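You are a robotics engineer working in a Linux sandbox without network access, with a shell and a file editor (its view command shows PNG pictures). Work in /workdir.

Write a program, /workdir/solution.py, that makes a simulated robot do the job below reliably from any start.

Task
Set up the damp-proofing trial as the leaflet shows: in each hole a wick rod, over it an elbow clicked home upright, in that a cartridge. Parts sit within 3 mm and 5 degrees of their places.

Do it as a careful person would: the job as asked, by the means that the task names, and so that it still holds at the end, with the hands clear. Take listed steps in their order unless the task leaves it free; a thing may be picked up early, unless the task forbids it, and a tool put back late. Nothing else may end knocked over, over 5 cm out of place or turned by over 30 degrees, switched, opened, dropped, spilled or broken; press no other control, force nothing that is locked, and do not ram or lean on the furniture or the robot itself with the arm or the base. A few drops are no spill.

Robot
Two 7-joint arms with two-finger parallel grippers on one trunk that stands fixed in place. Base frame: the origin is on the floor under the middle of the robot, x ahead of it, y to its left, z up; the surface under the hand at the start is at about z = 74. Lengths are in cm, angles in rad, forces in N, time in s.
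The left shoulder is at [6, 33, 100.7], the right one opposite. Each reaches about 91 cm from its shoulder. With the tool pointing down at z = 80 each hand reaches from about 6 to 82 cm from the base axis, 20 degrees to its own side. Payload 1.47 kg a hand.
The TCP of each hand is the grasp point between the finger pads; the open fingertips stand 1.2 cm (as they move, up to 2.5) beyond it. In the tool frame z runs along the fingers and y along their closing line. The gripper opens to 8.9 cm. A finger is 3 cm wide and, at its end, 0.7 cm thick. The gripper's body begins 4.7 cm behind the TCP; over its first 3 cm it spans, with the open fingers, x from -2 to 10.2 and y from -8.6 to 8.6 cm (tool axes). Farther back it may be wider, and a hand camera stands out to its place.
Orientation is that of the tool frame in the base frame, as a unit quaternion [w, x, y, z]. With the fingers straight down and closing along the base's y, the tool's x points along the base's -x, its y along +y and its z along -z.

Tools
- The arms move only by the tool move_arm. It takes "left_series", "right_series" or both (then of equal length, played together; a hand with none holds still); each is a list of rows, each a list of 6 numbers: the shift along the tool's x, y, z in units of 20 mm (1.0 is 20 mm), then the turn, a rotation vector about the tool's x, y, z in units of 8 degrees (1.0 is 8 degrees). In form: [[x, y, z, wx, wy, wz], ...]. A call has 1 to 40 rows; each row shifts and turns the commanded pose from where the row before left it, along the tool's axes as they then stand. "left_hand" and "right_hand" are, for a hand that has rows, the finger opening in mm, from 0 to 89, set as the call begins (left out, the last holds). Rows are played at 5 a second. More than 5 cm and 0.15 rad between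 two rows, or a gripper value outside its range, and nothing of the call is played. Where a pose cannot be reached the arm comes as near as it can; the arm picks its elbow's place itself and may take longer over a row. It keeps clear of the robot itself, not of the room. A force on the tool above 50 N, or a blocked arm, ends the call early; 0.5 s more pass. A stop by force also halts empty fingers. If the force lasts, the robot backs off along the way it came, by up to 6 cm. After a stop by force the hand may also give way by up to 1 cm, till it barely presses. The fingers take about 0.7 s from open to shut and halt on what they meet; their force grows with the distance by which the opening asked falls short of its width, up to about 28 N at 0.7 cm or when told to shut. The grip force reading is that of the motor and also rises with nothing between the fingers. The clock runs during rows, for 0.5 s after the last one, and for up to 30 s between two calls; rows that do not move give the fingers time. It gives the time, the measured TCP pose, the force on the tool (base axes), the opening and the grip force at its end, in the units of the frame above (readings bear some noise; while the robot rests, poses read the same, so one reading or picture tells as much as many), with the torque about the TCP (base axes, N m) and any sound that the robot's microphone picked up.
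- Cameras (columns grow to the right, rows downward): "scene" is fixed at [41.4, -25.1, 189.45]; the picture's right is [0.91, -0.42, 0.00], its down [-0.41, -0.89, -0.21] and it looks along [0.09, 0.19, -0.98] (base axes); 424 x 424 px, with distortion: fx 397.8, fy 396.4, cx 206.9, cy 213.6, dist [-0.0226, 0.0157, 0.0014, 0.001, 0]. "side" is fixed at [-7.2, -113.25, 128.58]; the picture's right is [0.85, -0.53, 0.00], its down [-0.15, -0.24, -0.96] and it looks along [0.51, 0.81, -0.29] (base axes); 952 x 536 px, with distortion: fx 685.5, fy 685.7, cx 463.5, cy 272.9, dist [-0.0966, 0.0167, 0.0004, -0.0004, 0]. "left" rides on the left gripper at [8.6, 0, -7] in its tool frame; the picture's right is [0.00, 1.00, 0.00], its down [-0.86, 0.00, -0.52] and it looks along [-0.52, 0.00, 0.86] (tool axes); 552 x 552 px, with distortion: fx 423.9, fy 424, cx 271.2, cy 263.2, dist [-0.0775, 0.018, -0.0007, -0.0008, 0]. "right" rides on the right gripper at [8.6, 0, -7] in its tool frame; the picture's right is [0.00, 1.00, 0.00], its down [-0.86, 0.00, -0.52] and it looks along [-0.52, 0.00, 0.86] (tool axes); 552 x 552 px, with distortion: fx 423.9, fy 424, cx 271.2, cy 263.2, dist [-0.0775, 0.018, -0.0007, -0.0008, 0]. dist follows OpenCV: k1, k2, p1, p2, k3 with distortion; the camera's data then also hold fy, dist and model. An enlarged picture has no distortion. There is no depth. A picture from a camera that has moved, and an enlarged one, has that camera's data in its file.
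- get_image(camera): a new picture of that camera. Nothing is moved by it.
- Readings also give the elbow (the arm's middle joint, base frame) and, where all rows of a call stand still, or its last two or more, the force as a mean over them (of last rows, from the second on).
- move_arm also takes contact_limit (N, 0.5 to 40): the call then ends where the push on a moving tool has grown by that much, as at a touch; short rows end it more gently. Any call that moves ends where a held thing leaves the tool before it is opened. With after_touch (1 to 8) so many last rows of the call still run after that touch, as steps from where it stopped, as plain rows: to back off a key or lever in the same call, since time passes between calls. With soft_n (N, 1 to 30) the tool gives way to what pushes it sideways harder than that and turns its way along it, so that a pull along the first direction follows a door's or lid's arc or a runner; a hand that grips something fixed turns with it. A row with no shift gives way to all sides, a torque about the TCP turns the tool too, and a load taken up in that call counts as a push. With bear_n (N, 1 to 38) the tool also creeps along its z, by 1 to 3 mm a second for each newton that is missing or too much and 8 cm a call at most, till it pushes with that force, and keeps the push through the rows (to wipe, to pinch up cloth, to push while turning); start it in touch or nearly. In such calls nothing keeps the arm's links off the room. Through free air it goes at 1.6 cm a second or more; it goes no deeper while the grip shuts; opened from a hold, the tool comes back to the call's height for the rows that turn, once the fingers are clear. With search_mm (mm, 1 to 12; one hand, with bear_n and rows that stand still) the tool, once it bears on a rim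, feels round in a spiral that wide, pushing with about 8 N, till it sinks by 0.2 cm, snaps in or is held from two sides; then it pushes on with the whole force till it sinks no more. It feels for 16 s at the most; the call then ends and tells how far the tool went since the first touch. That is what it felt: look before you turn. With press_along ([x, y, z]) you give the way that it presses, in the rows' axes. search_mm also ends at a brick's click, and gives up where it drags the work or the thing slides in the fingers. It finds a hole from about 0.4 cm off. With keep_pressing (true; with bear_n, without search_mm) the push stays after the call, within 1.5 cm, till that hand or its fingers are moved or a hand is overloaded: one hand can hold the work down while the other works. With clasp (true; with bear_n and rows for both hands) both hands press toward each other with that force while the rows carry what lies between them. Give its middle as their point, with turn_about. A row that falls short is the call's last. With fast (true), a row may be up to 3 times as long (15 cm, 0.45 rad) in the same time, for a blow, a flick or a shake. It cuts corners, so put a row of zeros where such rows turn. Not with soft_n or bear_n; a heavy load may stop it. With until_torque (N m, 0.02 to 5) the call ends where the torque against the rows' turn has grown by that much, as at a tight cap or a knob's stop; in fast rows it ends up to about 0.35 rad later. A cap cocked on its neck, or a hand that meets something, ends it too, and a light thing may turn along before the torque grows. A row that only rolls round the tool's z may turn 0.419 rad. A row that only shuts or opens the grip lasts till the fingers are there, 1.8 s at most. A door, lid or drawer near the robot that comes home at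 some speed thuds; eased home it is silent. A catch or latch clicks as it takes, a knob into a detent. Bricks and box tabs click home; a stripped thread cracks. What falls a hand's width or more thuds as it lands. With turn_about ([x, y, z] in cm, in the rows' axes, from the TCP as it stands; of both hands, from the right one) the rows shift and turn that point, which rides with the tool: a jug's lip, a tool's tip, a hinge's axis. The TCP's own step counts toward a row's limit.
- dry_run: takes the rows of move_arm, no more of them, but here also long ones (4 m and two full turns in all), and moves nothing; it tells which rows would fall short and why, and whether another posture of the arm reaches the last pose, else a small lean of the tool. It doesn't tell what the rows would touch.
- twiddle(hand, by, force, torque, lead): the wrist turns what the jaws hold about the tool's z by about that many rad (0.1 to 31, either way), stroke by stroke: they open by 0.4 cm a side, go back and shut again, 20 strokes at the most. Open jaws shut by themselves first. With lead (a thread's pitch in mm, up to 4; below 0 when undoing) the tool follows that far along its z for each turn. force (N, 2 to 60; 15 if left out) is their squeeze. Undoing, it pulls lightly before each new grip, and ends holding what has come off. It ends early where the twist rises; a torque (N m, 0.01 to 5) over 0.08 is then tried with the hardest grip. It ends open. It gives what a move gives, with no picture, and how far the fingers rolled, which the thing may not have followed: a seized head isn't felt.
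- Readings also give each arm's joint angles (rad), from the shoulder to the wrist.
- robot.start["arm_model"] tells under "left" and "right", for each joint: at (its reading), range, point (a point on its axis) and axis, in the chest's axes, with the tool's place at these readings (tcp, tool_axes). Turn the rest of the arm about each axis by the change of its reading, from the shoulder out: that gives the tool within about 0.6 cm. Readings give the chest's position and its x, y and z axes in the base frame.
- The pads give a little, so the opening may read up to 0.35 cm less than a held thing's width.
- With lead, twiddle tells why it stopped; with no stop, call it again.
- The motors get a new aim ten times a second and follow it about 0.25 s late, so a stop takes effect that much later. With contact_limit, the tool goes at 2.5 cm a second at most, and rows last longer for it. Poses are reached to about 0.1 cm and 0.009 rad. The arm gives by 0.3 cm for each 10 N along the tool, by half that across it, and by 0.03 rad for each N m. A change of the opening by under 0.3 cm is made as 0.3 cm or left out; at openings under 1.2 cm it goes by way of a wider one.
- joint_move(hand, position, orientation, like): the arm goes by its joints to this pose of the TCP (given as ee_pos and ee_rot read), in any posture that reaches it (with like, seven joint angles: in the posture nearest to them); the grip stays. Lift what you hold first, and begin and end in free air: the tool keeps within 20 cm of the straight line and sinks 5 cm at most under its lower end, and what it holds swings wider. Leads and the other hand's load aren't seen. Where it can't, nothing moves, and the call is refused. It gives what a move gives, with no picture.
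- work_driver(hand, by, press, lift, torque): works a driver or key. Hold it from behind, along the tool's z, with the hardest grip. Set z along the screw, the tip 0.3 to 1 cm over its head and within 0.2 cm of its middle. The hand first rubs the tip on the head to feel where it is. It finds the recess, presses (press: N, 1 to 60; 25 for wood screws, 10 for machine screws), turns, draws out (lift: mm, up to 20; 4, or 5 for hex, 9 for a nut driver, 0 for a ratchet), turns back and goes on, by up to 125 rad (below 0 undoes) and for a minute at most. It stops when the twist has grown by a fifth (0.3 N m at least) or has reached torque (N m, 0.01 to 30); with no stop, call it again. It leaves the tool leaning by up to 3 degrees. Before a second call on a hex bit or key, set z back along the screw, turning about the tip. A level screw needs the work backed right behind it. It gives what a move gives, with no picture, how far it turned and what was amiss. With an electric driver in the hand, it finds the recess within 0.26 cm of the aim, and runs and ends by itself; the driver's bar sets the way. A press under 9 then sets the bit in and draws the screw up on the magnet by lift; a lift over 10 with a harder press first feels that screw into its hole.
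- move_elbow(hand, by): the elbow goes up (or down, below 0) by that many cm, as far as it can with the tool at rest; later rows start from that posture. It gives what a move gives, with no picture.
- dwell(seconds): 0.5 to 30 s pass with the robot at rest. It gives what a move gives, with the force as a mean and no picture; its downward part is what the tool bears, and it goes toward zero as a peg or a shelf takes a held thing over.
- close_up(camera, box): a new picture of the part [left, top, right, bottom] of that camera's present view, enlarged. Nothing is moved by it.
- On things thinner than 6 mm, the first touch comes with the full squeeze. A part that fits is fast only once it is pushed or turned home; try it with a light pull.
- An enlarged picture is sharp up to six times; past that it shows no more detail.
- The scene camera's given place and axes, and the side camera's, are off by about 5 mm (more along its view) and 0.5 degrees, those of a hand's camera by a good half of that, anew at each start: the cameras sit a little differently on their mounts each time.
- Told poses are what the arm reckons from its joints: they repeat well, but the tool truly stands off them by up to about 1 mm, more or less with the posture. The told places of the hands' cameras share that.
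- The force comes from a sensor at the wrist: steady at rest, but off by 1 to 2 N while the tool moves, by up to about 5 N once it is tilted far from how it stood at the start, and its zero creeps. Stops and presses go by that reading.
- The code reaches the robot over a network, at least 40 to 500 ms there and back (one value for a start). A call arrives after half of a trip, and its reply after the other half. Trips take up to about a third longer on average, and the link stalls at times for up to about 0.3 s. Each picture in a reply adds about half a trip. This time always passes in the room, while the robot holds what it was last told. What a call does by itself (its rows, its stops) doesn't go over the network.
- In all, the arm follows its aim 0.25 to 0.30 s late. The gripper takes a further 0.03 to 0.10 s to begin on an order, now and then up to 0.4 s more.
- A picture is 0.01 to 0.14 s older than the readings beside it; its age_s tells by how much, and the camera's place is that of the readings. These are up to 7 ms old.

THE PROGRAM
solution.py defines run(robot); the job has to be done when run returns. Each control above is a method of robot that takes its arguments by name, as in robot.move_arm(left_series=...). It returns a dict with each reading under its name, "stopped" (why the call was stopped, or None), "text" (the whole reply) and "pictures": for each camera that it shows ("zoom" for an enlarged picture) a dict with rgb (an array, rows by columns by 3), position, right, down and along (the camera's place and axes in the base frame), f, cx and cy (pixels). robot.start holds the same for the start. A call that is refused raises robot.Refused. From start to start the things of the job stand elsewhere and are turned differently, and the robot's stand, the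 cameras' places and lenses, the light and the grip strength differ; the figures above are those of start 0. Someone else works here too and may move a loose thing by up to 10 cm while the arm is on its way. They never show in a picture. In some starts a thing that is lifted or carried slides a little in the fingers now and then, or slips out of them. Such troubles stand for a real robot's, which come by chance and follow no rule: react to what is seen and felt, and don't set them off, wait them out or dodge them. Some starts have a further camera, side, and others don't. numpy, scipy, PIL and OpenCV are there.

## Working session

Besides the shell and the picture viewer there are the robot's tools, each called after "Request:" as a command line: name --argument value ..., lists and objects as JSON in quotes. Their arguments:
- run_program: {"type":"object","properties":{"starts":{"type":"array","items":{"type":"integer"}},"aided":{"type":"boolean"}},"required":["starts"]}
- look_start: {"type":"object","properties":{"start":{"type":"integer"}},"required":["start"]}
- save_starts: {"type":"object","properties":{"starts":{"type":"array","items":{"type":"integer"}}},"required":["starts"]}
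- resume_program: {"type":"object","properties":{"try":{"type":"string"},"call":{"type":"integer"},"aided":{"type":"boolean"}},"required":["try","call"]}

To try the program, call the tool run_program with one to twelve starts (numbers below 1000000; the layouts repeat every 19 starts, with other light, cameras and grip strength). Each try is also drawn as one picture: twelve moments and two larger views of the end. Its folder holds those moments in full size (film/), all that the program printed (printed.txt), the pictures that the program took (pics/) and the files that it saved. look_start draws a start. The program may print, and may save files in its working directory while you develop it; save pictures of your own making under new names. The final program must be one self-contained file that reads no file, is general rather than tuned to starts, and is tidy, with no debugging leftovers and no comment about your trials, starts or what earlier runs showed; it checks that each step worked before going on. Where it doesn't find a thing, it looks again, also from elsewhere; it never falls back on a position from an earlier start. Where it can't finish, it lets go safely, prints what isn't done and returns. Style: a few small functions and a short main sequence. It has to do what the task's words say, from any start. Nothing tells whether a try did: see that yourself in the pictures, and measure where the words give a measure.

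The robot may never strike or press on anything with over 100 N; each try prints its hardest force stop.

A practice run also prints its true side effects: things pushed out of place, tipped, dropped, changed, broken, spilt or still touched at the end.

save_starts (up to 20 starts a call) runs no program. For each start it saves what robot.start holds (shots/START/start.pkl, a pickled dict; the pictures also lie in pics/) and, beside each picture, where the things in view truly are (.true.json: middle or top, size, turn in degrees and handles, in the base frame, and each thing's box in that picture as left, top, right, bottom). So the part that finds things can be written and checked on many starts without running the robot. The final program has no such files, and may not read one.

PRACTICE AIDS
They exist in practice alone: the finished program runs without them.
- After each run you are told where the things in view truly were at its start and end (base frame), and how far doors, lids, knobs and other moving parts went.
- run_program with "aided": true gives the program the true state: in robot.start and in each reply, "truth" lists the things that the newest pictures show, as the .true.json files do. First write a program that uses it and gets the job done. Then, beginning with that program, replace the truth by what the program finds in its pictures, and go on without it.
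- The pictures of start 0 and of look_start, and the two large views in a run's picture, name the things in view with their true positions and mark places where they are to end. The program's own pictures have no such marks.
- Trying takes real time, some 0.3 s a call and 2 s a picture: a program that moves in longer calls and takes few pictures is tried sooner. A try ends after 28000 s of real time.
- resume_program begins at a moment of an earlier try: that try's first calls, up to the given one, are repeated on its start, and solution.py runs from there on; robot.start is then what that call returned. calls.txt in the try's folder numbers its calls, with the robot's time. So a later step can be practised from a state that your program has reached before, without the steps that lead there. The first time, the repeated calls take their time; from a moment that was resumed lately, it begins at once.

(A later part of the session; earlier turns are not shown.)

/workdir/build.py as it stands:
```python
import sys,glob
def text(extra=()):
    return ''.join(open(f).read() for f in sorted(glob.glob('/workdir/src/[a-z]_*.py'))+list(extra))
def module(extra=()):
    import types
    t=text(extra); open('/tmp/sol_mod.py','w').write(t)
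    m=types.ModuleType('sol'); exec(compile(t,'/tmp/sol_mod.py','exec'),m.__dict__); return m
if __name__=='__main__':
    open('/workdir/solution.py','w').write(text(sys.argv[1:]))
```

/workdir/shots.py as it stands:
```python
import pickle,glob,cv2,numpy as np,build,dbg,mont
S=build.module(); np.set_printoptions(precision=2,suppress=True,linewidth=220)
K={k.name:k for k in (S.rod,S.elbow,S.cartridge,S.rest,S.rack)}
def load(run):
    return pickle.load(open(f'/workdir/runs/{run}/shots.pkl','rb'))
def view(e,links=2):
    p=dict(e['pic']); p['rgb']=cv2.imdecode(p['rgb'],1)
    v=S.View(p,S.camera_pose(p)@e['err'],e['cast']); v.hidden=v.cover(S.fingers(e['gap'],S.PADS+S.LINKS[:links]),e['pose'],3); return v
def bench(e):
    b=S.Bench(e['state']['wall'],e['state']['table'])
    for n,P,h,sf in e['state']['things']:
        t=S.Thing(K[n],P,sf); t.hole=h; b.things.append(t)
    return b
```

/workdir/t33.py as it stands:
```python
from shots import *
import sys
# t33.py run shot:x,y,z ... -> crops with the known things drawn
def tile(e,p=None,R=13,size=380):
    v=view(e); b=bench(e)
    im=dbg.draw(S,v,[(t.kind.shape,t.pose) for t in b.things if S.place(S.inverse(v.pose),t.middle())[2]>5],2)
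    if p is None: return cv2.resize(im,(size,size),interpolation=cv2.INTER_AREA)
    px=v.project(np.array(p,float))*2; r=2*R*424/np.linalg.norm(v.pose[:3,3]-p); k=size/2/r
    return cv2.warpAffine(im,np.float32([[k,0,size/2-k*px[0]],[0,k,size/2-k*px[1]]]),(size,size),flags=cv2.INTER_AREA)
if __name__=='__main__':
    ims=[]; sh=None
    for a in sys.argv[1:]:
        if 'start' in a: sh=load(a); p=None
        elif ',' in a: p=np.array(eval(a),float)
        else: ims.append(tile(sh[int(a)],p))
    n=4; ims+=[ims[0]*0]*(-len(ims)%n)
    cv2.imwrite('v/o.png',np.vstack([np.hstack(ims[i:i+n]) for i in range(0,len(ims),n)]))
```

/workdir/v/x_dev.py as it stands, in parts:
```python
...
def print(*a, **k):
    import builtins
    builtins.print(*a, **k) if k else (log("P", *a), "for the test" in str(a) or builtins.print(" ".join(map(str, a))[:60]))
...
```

Request:
resume_program --try "runs/021_start13" --call 310 --aided true

```text
start 13: the program ran to its end; ended at 530 s after 7 calls; force stops 0; side effects: none; picture: runs/022_start13/film.png
truly, at the start (base frame, cm): wick rod middle [29.6, 9.6, 76.0], turned -90.0 degrees; fluid cartridge middle [43.6, -4.4, 81.2], turned 113.0 degrees; wick rod middle [29.6, 5.1, 76.0], turned -90.0 degrees; fluid cartridge middle [37.8, -32.8, 81.2], turned -166.0 degrees; wick rod middle [29.6, 0.7, 76.0], turned -90.0 degrees; fluid cartridge middle [62.6, -31.1, 81.2], turned 53.0 degrees; wick rod middle [29.6, -3.8, 76.0], turned -90.0 degrees; fluid cartridge middle [62.3, -17.6, 81.2], turned -89.0 degrees; wick rod middle [29.6, -8.3, 76.0], turned -90.0 degrees; fluid cartridge middle [39.7, 9.0, 81.2], turned 72.0 degrees; feed elbow middle [38.0, 58.7, 76.5], turned -82.0 degrees; feed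 elbow middle [27.7, 46.3, 76.5], turned -66.0 degrees; feed elbow middle [38.7, 27.7, 76.5], turned -55.0 degrees; feed elbow middle [29.8, 36.1, 76.5], turned -113.0 degrees; feed elbow middle [49.4, 46.0, 76.5], turned -92.0 degrees; wick rest middle [29.6, 0.7, 74.9], turned -90.0 degrees
truly, at the end (base frame, cm): wick rod middle [29.4, 19.9, 74.6], turned -90.0 degrees; fluid cartridge middle [50.3, -35.1, 81.3], turned 68.0 degrees; wick rod middle [48.8, 33.0, 80.9], turned -90.0 degrees; fluid cartridge middle [37.8, -32.8, 81.2], turned -166.0 degrees; wick rod middle [48.8, 3.0, 80.9], turned -90.0 degrees; fluid cartridge middle [62.6, -31.1, 81.2], turned 53.0 degrees; wick rod middle [48.7, 23.0, 80.9], turned -90.0 degrees; fluid cartridge middle [62.3, -17.6, 81.2], turned -89.0 degrees; wick rod middle [48.8, 13.0, 80.9], turned -90.0 degrees; fluid cartridge middle [63.7, 55.3, 81.2], turned 132.0 degrees; feed elbow middle [38.0, 58.7, 76.5], turned -82.0 degrees; feed elbow middle [27.7, 46.3, 76.5], turned -66.0 degrees; feed elbow middle [53.4, 63.2, 76.5], turned -89.0 degrees; feed elbow middle [29.8, 36.1, 76.5], turned -113.0 degrees; feed elbow middle [49.4, 46.0, 76.5], turned -92.0 degrees; leaflet middle [78.5, -5.8, 99.3], turned -81.0 degrees
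begin  [([62.6, -31.1, 81.2], 0), ([62.3, -17.6, 81.2], 0)]
right home  [([62.6, -31.1, 81.2], 0), ([62.3, -17.6, 81.2], 0)]
left far  [([62.6, -31.1, 81.2], 0), ([62.3, -17.6, 81.2], 0)]
left middle  [([62.6, -31.1, 81.2], 0), ([62.3, -17.6, 81.2], 0)]
```

```bash
cd /workdir && cat > v/x_probe.py <<'E'


def run(robot):
    r = robot.get_image(camera="scene")
    print([(t["centre"], t["tilt"]) for t in r["truth"] if t["name"] == "fluid cartridge" and t["centre"][0] > 55 and t["centre"][1] < 0])
    print(robot.start["left_joint angles"], robot.start["right_joint angles"], robot.start["left_elbow"], robot.start["right_elbow"])
E
python3 build.py v/x_probe.py; sed -n 305,320p runs/021_start13/calls.txt | tr '\n' ';'; cat runs/022_start13/calls.txt | tail -8 | tr '\n' ';'
```

```text
305 512.9 s move_arm;306 513.0 s get_image;307 516.7 s joint_move;308 519.8 s joint_move;309 520.9 s move_arm;310 521.0 s get_image;311 525.4 s joint_move;312 528.7 s joint_move;313 529.9 s move_arm;314 529.9 s get_image;315 533.8 s joint_move;316 535.7 s move_arm;317 535.8 s get_image;318 542.0 s joint_move;319 546.3 s joint_move;320 547.4 s move_arm;310 521.0 s get_image;311 521.1 s get_image;312 524.1 s joint_move;313 524.2 s get_image;314 527.5 s joint_move;315 527.6 s get_image;316 529.6 s joint_move;317 529.6 s get_image;
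```

Request:
resume_program --try "runs/021_start13" --call 312 --aided true

```text
start 13: the program ran to its end; ended at 529 s after 1 calls; force stops 0; side effects: none; picture: runs/023_start13/film.png
truly, at the start (base frame, cm): wick rod middle [29.6, 9.6, 76.0], turned -90.0 degrees; fluid cartridge middle [43.6, -4.4, 81.2], turned 113.0 degrees; wick rod middle [29.6, 5.1, 76.0], turned -90.0 degrees; fluid cartridge middle [37.8, -32.8, 81.2], turned -166.0 degrees; wick rod middle [29.6, 0.7, 76.0], turned -90.0 degrees; fluid cartridge middle [62.6, -31.1, 81.2], turned 53.0 degrees; wick rod middle [29.6, -3.8, 76.0], turned -90.0 degrees; fluid cartridge middle [62.3, -17.6, 81.2], turned -89.0 degrees; wick rod middle [29.6, -8.3, 76.0], turned -90.0 degrees; fluid cartridge middle [39.7, 9.0, 81.2], turned 72.0 degrees; feed elbow middle [38.0, 58.7, 76.5], turned -82.0 degrees; feed elbow middle [27.7, 46.3, 76.5], turned -66.0 degrees; feed elbow middle [38.7, 27.7, 76.5], turned -55.0 degrees; feed elbow middle [29.8, 36.1, 76.5], turned -113.0 degrees; feed elbow middle [49.4, 46.0, 76.5], turned -92.0 degrees; wick rest middle [29.6, 0.7, 74.9], turned -90.0 degrees
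truly, at the end (base frame, cm): wick rod middle [29.4, 19.9, 74.6], turned -90.0 degrees; fluid cartridge middle [50.3, -35.1, 81.3], turned 68.0 degrees; wick rod middle [48.8, 33.0, 80.9], turned -90.0 degrees; fluid cartridge middle [37.8, -32.8, 81.2], turned -166.0 degrees; wick rod middle [48.8, 3.0, 80.9], turned -90.0 degrees; fluid cartridge middle [62.6, -31.1, 81.2], turned 53.0 degrees; wick rod middle [48.7, 23.0, 80.9], turned -90.0 degrees; fluid cartridge middle [62.3, -17.6, 81.2], turned -89.0 degrees; wick rod middle [48.8, 13.0, 80.9], turned -90.0 degrees; fluid cartridge middle [63.7, 55.3, 81.2], turned 132.0 degrees; feed elbow middle [38.0, 58.7, 76.5], turned -82.0 degrees; feed elbow middle [27.7, 46.3, 76.5], turned -66.0 degrees; feed elbow middle [53.4, 63.2, 76.5], turned -89.0 degrees; feed elbow middle [29.8, 36.1, 76.5], turned -113.0 degrees; feed elbow middle [49.4, 46.0, 76.5], turned -92.0 degrees; leaflet middle [80.1, 13.6, 99.3], turned -89.0 degrees
[([62.6, -31.1, 81.2], 0), ([62.3, -17.6, 81.2], 0)]
[-0.133, 0.665, -0.248, 1.15, 0.054, 0.833, 0.208] [-0.309, -0.792, -0.251, 2.222, -0.18, 1.693, -2.077] [27.69, 37.21, 120.62] [-10.92, -29.01, 124.89]
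```

```bash
cd /workdir && grep -E "^  #(313|316|320) " runs/021_start13/log.txt | cut -c1-220; python3 - <<'E'
import re,collections
rows=[l.split() for l in open('runs/021_start13/calls.txt')]
d=[(int(b[0]),round(float(b[1])-float(a[1]),1)) for a,b in zip(rows,rows[1:]) if a[3]=='joint_move' and b[3]=='move_arm']
print([x for x in d if x[1]>1.3 and 260<x[0]<400])
E
python3 t33.py 021_start13 51 53 54 55
```

```text
  #313 t530 l 3 [ 77.97  56.48 102.69] [-150.2  -29.8    0.1] F [ 0.2  0.2 -0.3] T [-0.02  0.01 -0.01] g 8.86 j3,7 [-0.25  0.21] 
  #316 t536 l 3 [ 60.27  -0.25 102.68] [120.1 -29.9  -0.1] F [ 0.9  0.7 -1. ] T [-0.16  0.08 -0.08] g 8.86 j3,7 [-0.2  -0.84] 
  #320 t547 r 3 [ 71.   -19.5  102.63] [149.9 -30.   -0. ] F [-0.2 -1.9  1.3] T [ 0.05  0.07 -0.06] g 8.93 j3,7 [-0.23  1.01] 
[(270, 2.3), (293, 1.9), (316, 1.9), (330, 2.0), (397, 1.9)]
```

View /workdir/v/o.png

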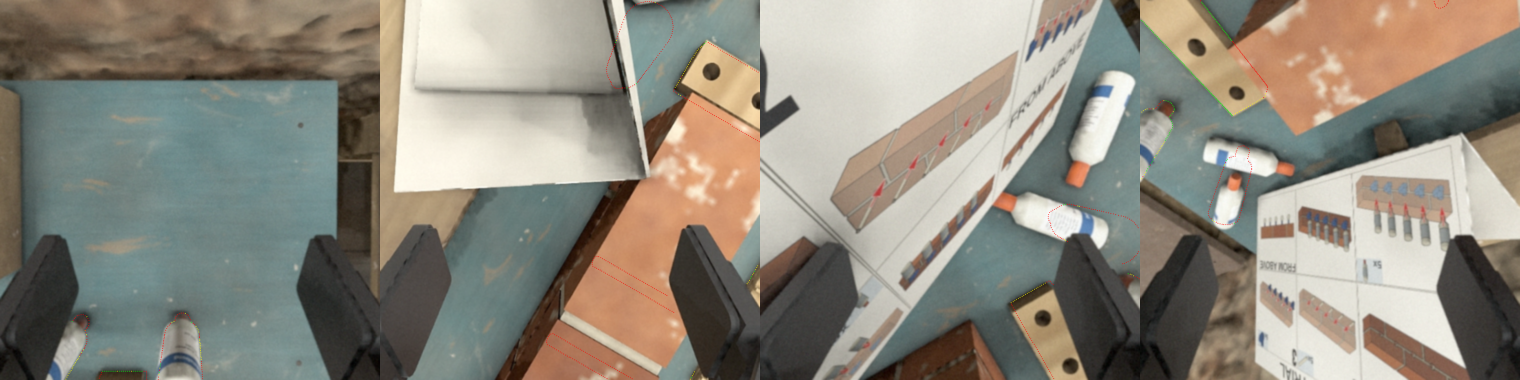

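Request:
resume_program --try "runs/021_start13" --call 315 --aided true

```text
start 13: the program ran to its end; ended at 534 s after 1 calls; force stops 0; side effects: none; picture: runs/024_start13/film.png
truly, at the start (base frame, cm): wick rod middle [29.6, 9.6, 76.0], turned -90.0 degrees; fluid cartridge middle [43.6, -4.4, 81.2], turned 113.0 degrees; wick rod middle [29.6, 5.1, 76.0], turned -90.0 degrees; fluid cartridge middle [37.8, -32.8, 81.2], turned -166.0 degrees; wick rod middle [29.6, 0.7, 76.0], turned -90.0 degrees; fluid cartridge middle [62.6, -31.1, 81.2], turned 53.0 degrees; wick rod middle [29.6, -3.8, 76.0], turned -90.0 degrees; fluid cartridge middle [62.3, -17.6, 81.2], turned -89.0 degrees; wick rod middle [29.6, -8.3, 76.0], turned -90.0 degrees; fluid cartridge middle [39.7, 9.0, 81.2], turned 72.0 degrees; feed elbow middle [38.0, 58.7, 76.5], turned -82.0 degrees; feed elbow middle [27.7, 46.3, 76.5], turned -66.0 degrees; feed elbow middle [38.7, 27.7, 76.5], turned -55.0 degrees; feed elbow middle [29.8, 36.1, 76.5], turned -113.0 degrees; feed elbow middle [49.4, 46.0, 76.5], turned -92.0 degrees; wick rest middle [29.6, 0.7, 74.9], turned -90.0 degrees
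truly, at the end (base frame, cm): wick rod middle [29.4, 19.9, 74.6], turned -90.0 degrees; fluid cartridge middle [50.3, -35.1, 81.3], turned 68.0 degrees; wick rod middle [48.8, 33.0, 80.9], turned -90.0 degrees; fluid cartridge middle [37.8, -32.8, 81.2], turned -166.0 degrees; wick rod middle [48.8, 3.0, 80.9], turned -90.0 degrees; fluid cartridge middle [69.8, -40.5, 76.1], turned 38.0 degrees; wick rod middle [48.7, 23.0, 80.9], turned -90.0 degrees; fluid cartridge middle [63.8, -29.8, 76.1], turned -51.0 degrees; wick rod middle [48.8, 13.0, 80.9], turned -90.0 degrees; fluid cartridge middle [63.7, 55.3, 81.2], turned 132.0 degrees; feed elbow middle [38.0, 58.7, 76.5], turned -82.0 degrees; feed elbow middle [27.7, 46.3, 76.5], turned -66.0 degrees; feed elbow middle [53.4, 63.2, 76.5], turned -89.0 degrees; feed elbow middle [29.8, 36.1, 76.5], turned -113.0 degrees; feed elbow middle [49.4, 46.0, 76.5], turned -92.0 degrees; leaflet middle [75.8, -22.4, 95.4], turned -52.0 degrees
[([69.8, -40.5, 76.1], 90), ([63.8, -29.8, 76.1], 90)]
[0.658, 0.236, -0.201, 1.745, 0.466, 0.766, -0.846] [-0.309, -0.792, -0.251, 2.222, -0.18, 1.693, -2.077] [15.99, 26.61, 128.02] [-10.92, -29.01, 124.89]
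```

```bash
cd /workdir; wc -l src/*.py; cat src/a_geom.py src/b_shapes.py src/c_view.py
```

```text
   92 src/a_geom.py
   95 src/b_shapes.py
  143 src/c_view.py
   25 src/collect.py
   67 src/d_kinds.py
  260 src/e_bench.py
  212 src/f_arm.py
  238 src/g_plan.py
  134 src/h_moves.py
  281 src/i_job.py
   64 src/kin_tmp.py
 1611 total
"""Damp-proofing trial: a wick rod, an elbow and a cartridge in each hole of the wall."""
import collections
import contextlib
import functools
import itertools

import cv2
import numpy as np
from scipy import ndimage
from scipy.spatial.transform import Rotation


# ---------------------------------------------------------------- poses (4 x 4, cm, degrees)

def frame(position=(0, 0, 0), turn=None):
    pose = np.eye(4)
    pose[:3, 3] = position
    if turn is not None:
        pose[:3, :3] = turn
    return pose


def shift(x=0.0, y=0.0, z=0.0):
    return frame((x, y, z))


def spin(axis, degrees):
    return frame(turn=Rotation.from_euler(axis, degrees, degrees=True).as_matrix())


def twist(vector):
    """The pose made of a shift and a rotation vector."""
    return frame(vector[:3], cv2.Rodrigues(np.asarray(vector[3:], float))[0])


def inverse(pose):
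    return frame(-pose[:3, :3].T @ pose[:3, 3], pose[:3, :3].T)


def place(pose, points):
    return np.asarray(points, float) @ pose[:3, :3].T + pose[:3, 3]


def turn_between(a, b):
    """Rotation vector, in base axes, that takes pose a's axes to pose b's."""
    return Rotation.from_matrix(b[:3, :3] @ a[:3, :3].T).as_rotvec()


def distance(a, b):
    return float(np.linalg.norm(a[:3, 3] - b[:3, 3]))


def angle(a, b):
    return float(np.degrees(np.linalg.norm(turn_between(a, b))))


def heading(vector):
    return float(np.degrees(np.arctan2(vector[1], vector[0])))


def wrapped(degrees):
    return (degrees + 180) % 360 - 180


def raised(pose, by):
    return shift(z=by) @ pose


def hand_pose(position=(0, 0, 0), yaw=0.0, tilt=0.0):
    """Fingers down and tilted forward toward the yaw's direction; the camera trails behind."""
    return frame(position) @ spin("z", yaw) @ spin("y", 180 - tilt)


def between(a, b, step=3.0, roll=0.0):
    """Poses on the straight way from a to b; roll adds whole turns about the vertical."""
    turn = turn_between(a, b)
    total = np.linalg.norm(turn + (0, 0, 2 * np.pi * roll)) + 0.3 * abs(roll)
    count = int(np.ceil(max(1, distance(a, b) / step, total / 0.13)))
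    way = []
    for part in np.arange(1, count + 1) / count:
        axes = spin("z", 360 * roll * part) @ twist(np.r_[0, 0, 0, turn * part]) @ a
        way.append(frame(a[:3, 3] + part * (b[:3, 3] - a[:3, 3]), axes[:3, :3]))
    return way


def rows_along(start, way):
    rows = []
    for before, after in zip([start] + way, way):
        step = inverse(before) @ after
        turn = Rotation.from_matrix(step[:3, :3]).as_rotvec(degrees=True)
        rows.append(np.r_[step[:3, 3] / 2, turn / 8].tolist())
    return rows


# ---------------------------------------------------------------- shapes

class Solid:
    """A convex piece of a shape: its corners, and the box or cylinder that wraps them."""

    def __init__(self, pose, corners, half, radius, colour):
        self.pose, self.half, self.radius, self.colour = pose, np.array(half), radius, colour
        self.corners = place(pose, corners)

    def gap(self, points):
        """Distance of points from the solid, below zero inside it."""
        beyond = np.abs(place(inverse(self.pose), points)) - self.half
        across = np.hypot(*np.maximum(beyond[:, :2], 0).T) + np.minimum(beyond[:, :2].max(1), 0) - self.radius
        outside = np.hypot(np.maximum(across, 0), np.maximum(beyond[:, 2], 0))
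        return outside + np.minimum(np.maximum(across, beyond[:, 2]), 0)

    def skin(self, step):
        """Points spread over the surface."""
        spans = [np.linspace(-h, h, int(np.ceil(2 * h / step)) + 1) for h in self.half]
        if self.radius:
            local = [(*(self.radius * way), z) for way in circle(8) for z in spans[2]]
        else:
            local = [p for p in itertools.product(*spans) if np.any(np.abs(p) >= self.half)]
        return place(self.pose, local)


def gaps(shape, pose, points):
    """Distance of each point from a shape."""
    local = place(inverse(pose), points)
    return np.min([solid.gap(local) for solid in shape], 0)


def circle(count):
    turns = np.linspace(0, 2 * np.pi, count, endpoint=False)
    return np.c_[np.cos(turns), np.sin(turns)]


def box(xs, ys, zs, colour=None):
    spans = np.array([xs, ys, zs], float)
    half = np.abs(spans[:, 1] - spans[:, 0]) / 2
    return Solid(frame(spans.mean(1)), half * list(itertools.product((-1, 1), repeat=3)), half, 0, colour)


def drum(pose, profile, colour):
    """A turned solid about the pose's z; the profile lists heights with their radii."""
    low, high = profile[0][0], profile[-1][0]
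    corners = [(*(radius * way), z - (low + high) / 2) for z, radius in profile for way in circle(40)]
    radius = max(radius for _, radius in profile)
    return Solid(pose @ shift(z=(low + high) / 2), corners, (0, 0, (high - low) / 2), radius, colour)


ALONG_X = spin("y", 90)
ROD = [drum(ALONG_X, [(-5.7, 0.46), (-5.52, 0.6), (5.52, 0.6), (5.7, 0.46)], "pale")]
ELBOW = [box((-1.355, 4.65), (-1.17, 1.17), (-1.16, 1.16), "blue"),
         drum(frame(), [(1.16, 1.36), (3.91, 1.36)], "blue"),
         drum(ALONG_X, [(4.65, 1.02), (5.78, 1.02), (5.93, 0.87)], "blue")]
CARTRIDGE = [drum(frame(), [(3.3, 1.1), (4.28, 2.1), (14.24, 2.1), (14.47, 1.93)], "label"),
             drum(frame(), [(0, 0.72), (0.4, 1.03), (3.3, 1.03)], "red")]
REST = [box((-4, 4), (-11.5, 11.5), (0, 0.7), "tan"),
        box((-3.9, -2.9), (-11.5, 11.5), (0.7, 1.7), "tan"),
        box((2.9, 3.9), (-11.5, 11.5), (0.7, 1.7), "tan")]
RACK, RACK_FLOOR = [box((-16.5, 16.5), (-3, 3), (0, 2.8), "tan")], 0.35

TABLE_Z = 74.0
WALL = [box((0.1, 10.3), (-27.62, 27.62), (0, 14), "red")]
LEAFLET_STAND = [box((23, 50), (-25, 25), (0, 13)), box((26, 50), (-23, 23), (13, 24)), box((32, 50), (-23, 23), (24, 42))]
HOLES = [shift(0, y, 7) for y in (-20, -10, 0, 10, 20)]
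MOUTHS = [[drum(hole @ shift(0.19, 0, 0.09) @ spin("y", 85.5), [(0, 1.09), (0.01, 1.09)], "dark")] for hole in HOLES]


def fingers(gap, layers):
    """Both fingers, from layers of half width, span outward from the pad and span back from the tip."""
    tip = fingertip(gap)
    return [box((-half, half), (side * (gap / 2 + inner), side * (gap / 2 + outer)), (tip - far, tip - near), "dark")
            for side in (-1, 1) for half, inner, outer, near, far in layers]


def fingertip(gap):
    """How far the fingertips stand beyond the TCP."""
    return np.sqrt(5.5 ** 2 - (gap / 2 - 0.9) ** 2) - 3.11


PADS = [(1.405, -0.02, 0.165, 0.07, 4.1), (1.49, 0.165, 0.765, 0, 4.2), (0.95, 0.5, 1.27, 1.09, 4.2)]
LINKS = [(1.7, 0, 1.9, 3.5, 8), (1.7, 0, 3.5, 4.3, 8), (1.2, 0, 5.1, 5.2, 10)]
PALM = [box((-2.1, 2.1), (-5.5, 5.5), (-7.9, -4.7)), box((-6.4, 4.2), (-6, 6), (-22, -7.9)),
        box((7.3, 10.5), (-1.6, 1.6), (-10, -5.9)), box((2, 9), (-1.2, 1.2), (-13.5, -8.8))]


@functools.lru_cache(None)
def hand_skin(gap):
    """Points all over the gripper at this opening."""
    return np.vstack([solid.skin(1.0) for solid in fingers(gap, PADS)]
                     + [solid.skin(2.2) for solid in fingers(gap, LINKS) + PALM])


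# ---------------------------------------------------------------- pictures

def ramp(values, low, high):
    return np.clip((values - low) / (high - low), 0, 1)


def tones(rgb):
    """Red against green, blue against green, and lightness, all as logarithms."""
    logs = np.log(cv2.GaussianBlur(rgb.astype(np.float32), (0, 0), 0.9) + 8)
    return logs[..., 0] - logs[..., 1], logs[..., 2] - logs[..., 1], logs[..., 1]


def colour_cast(pictures):
    """How a camera tints things, judged by the teal table top."""
    warm, cool, light = tones(np.vstack([picture["rgb"] for picture in pictures]))
    teal = (warm < np.percentile(warm, 15) + 0.06) & (cool < 0.22) & (light > 3.9)
    return np.median(warm[teal]) + 0.2, np.median(cool[teal]) - 0.02


def colour_maps(rgb, cast):
    """For each colour, how well every pixel has it."""
    warm, cool, light = tones(rgb)
    warm, cool = warm - cast[0], cool - cast[1]
    blue, red = ramp(cool, 0.14, 0.28), ramp(warm, 0.2, 0.32)
    teal = ramp(-warm, 0.06, 0.13) * (1 - blue)
    lit = light[(teal > 0.5) & (light > 3.7)]
    light = light - np.percentile(lit if lit.size > 3000 else light, 65)
    wood = ramp(-cool, 0.12, 0.22) * ramp(light, -0.6, -0.3) * (1 - red)
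    grey = (1 - np.maximum(teal, blue)) * ramp(cool, -0.22, -0.12) * (1 - ramp(warm, 0.08, 0.16))
    pale, grey = grey * ramp(light, -0.3, 0.3), grey * ramp(light, -0.6, -0.3)
    return {"blue": blue, "red": red, "teal": teal, "wood": wood, "tan": ramp(-cool, 0.08, 0.18),
            "dark": -1.5 * light, "pale": pale, "grey": grey, "label": np.maximum(grey, blue)}


def camera_pose(picture):
    return frame(picture["position"], np.transpose([picture["right"], picture["down"], picture["along"]]))


class View:
    """A picture without distortion, sorted by colour, with the place it was taken from."""

    def __init__(self, picture, pose, cast):
        self.pose = pose
        self.lens = np.array([[picture["f"], 0, picture["cx"]],
                              [0, picture.get("fy", picture["f"]), picture["cy"]], [0, 0, 1]])
        rgb = cv2.undistort(picture["rgb"], self.lens, np.array(picture.get("dist", np.zeros(5)), float))
        self.rgb = cv2.GaussianBlur(rgb.astype(np.float32), (0, 0), 0.7)
        self.colours = colour_maps(rgb, cast)
        self.hidden, self.sizes, self.blockers = np.zeros(rgb.shape[:2], bool), None, None

    def project(self, points):
        local = place(inverse(self.pose), points) @ self.lens.T
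        return local[..., :2] / np.maximum(local[..., 2:], 0.5)

    def spot(self, pixel, height):
        """Where the ray through a pixel meets a level plane."""
        ray = self.pose[:3, :3] @ np.linalg.solve(self.lens, (*pixel, 1))
        return self.pose[:3, 3] + ray * (height - self.pose[2, 3]) / min(ray[2], -0.05)

    def read(self, image, pixels, outside=0):
        """An image's values at an array of pixels."""
        pixels = np.asarray(pixels, np.float32)
        return cv2.remap(np.asarray(image, np.float32), pixels[..., 0], pixels[..., 1], cv2.INTER_LINEAR,
                         borderValue=(outside,) * 3)

    def cover(self, shape, pose, grow=0):
        """The pixels that a shape covers."""
        mask = np.zeros(self.hidden.shape, np.uint8)
        for solid in shape:
            hull = cv2.convexHull(np.round(self.project(place(pose, solid.corners))).astype(np.int32))
            cv2.fillConvexPoly(mask, hull, 1)
            if grow:
                cv2.polylines(mask, [hull], True, 1, 2 * grow)
        return mask > 0

    def outline(self, solid, pose):
        """Points along a solid's outline, with their outward directions in the picture."""
        corners = place(pose, solid.corners)
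        pixels = self.project(corners)
        order = cv2.convexHull(pixels.astype(np.float32), returnPoints=False)[:, 0]
        sides = pixels[np.roll(order, -1)] - pixels[order]
        lengths = np.linalg.norm(sides, axis=1) + 1e-6
        along = np.arange(1.5, lengths.sum(), max(3, lengths.sum() / 500))
        side = np.searchsorted(np.cumsum(lengths), along)
        rest = ((np.cumsum(lengths)[side] - along) / lengths[side])[:, None]
        points = rest * corners[order][side] + (1 - rest) * corners[np.roll(order, -1)][side]
        return points, sides[side][:, ::-1] * (1, -1) / lengths[side, None]

    def edges(self, shape, pose, reach, hidden):
        """For the visible outline points: point, direction, distance to the picture's edge, its strength."""
        steps = np.arange(-reach - 2, reach + 2.1, 0.5)
        found = [np.zeros((0, 7))]
        for solid in shape:
            points, normals = self.outline(solid, pose)
            if not len(points):
                continue
            pixels = self.project(points)[:, None] + steps[:, None] * normals[:, None]
            covered = self.cover([other for other in shape if other is not solid], pose)
            seen = self.read(hidden, pixels, 1)[:, 2 * reach:2 * reach + 9].max(1) < 0.5
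            seen &= self.read(covered, pixels)[:, 2 * reach + 7] < 0.5
            if self.blockers:
                rays = points + np.linspace(0.03, 0.6, 20)[:, None, None] * (self.pose[:3, 3] - points)
                seen &= gaps(*self.blockers, rays.reshape(-1, 3)).reshape(20, -1).min(0) > 0.04
            colour, rgb = self.read(self.colours[solid.colour], pixels), self.read(self.rgb, pixels)
            drop = np.clip(colour[:, :-8] - colour[:, 8:], 0, 1) * (self.read(hidden, pixels, 1)[:, 4:-4] < 0.5)
            slope = np.linalg.norm(rgb[:, 5:-3] - rgb[:, 3:-5], axis=2)
            score = drop * slope * np.exp(-(steps[4:-4] / reach) ** 2)
            best = score.argmax(1)
            near = (np.abs(np.arange(score.shape[1]) - best[:, None]) <= 3) * slope ** 3 + 1e-9
            strength = drop[np.arange(len(best)), best] * ramp(slope[np.arange(len(best)), best], 2, 8)
            found.append(np.c_[points, normals, near @ steps[4:-4] / near.sum(1), strength][seen])
        return np.split(np.vstack(found), [3, 5, 6], axis=1)


def fit(shapes, pose, views, freedom, pivot=None, reaches=(10, 6, 4, 3, 3)):
    """Move shapes until their outlines lie on the pictures' edges; gives the pose and the share that does.

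    The freedom tells how far they may shift along and turn about the pivot's axes. Views come with hidden pixels.
    """
    pivot = frame(pose[:3, 3]) if pivot is None else pivot
    scale, moved, share = np.r_[freedom[:3], np.radians(freedom[3:])], np.zeros(6), 0.0
    for reach in reaches:
        now = pivot @ twist(moved * scale) @ inverse(pivot) @ pose
        rows = []
        for (view, hidden), shape in itertools.product(views, shapes):
            points, normals, offsets, strengths = view.edges(shape, now, reach, hidden)
            local = place(inverse(view.pose), points)
            pull = np.c_[normals, -np.sum(normals * local[:, :2], 1) / local[:, 2]] * view.lens[0, 0] / local[:, 2:]
            pull = pull @ view.pose[:3, :3].T @ pivot[:3, :3]
            rows.append(np.c_[pull, np.cross(place(inverse(pivot), points), pull), offsets, strengths])
        rows = np.vstack(rows)
        if len(rows) < 10:
            return pose, 0.0
        slopes, offsets, strengths = rows[:, :6] * scale, rows[:, 6], rows[:, 7]
        step = np.zeros(6)
        for width in np.geomspace(reach, reach / 4, 6):
            weighted = slopes.T * strengths / (1 + ((offsets - slopes @ step) / width) ** 2) ** 2 / reach
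            step = np.linalg.solve(weighted @ slopes + np.eye(6), weighted @ offsets - moved)
        moved += step
        share = float(np.mean((np.abs(offsets - slopes @ step) < 2) & (strengths > 0.25)))
    return pivot @ twist(moved * scale) @ inverse(pivot) @ pose, share
```

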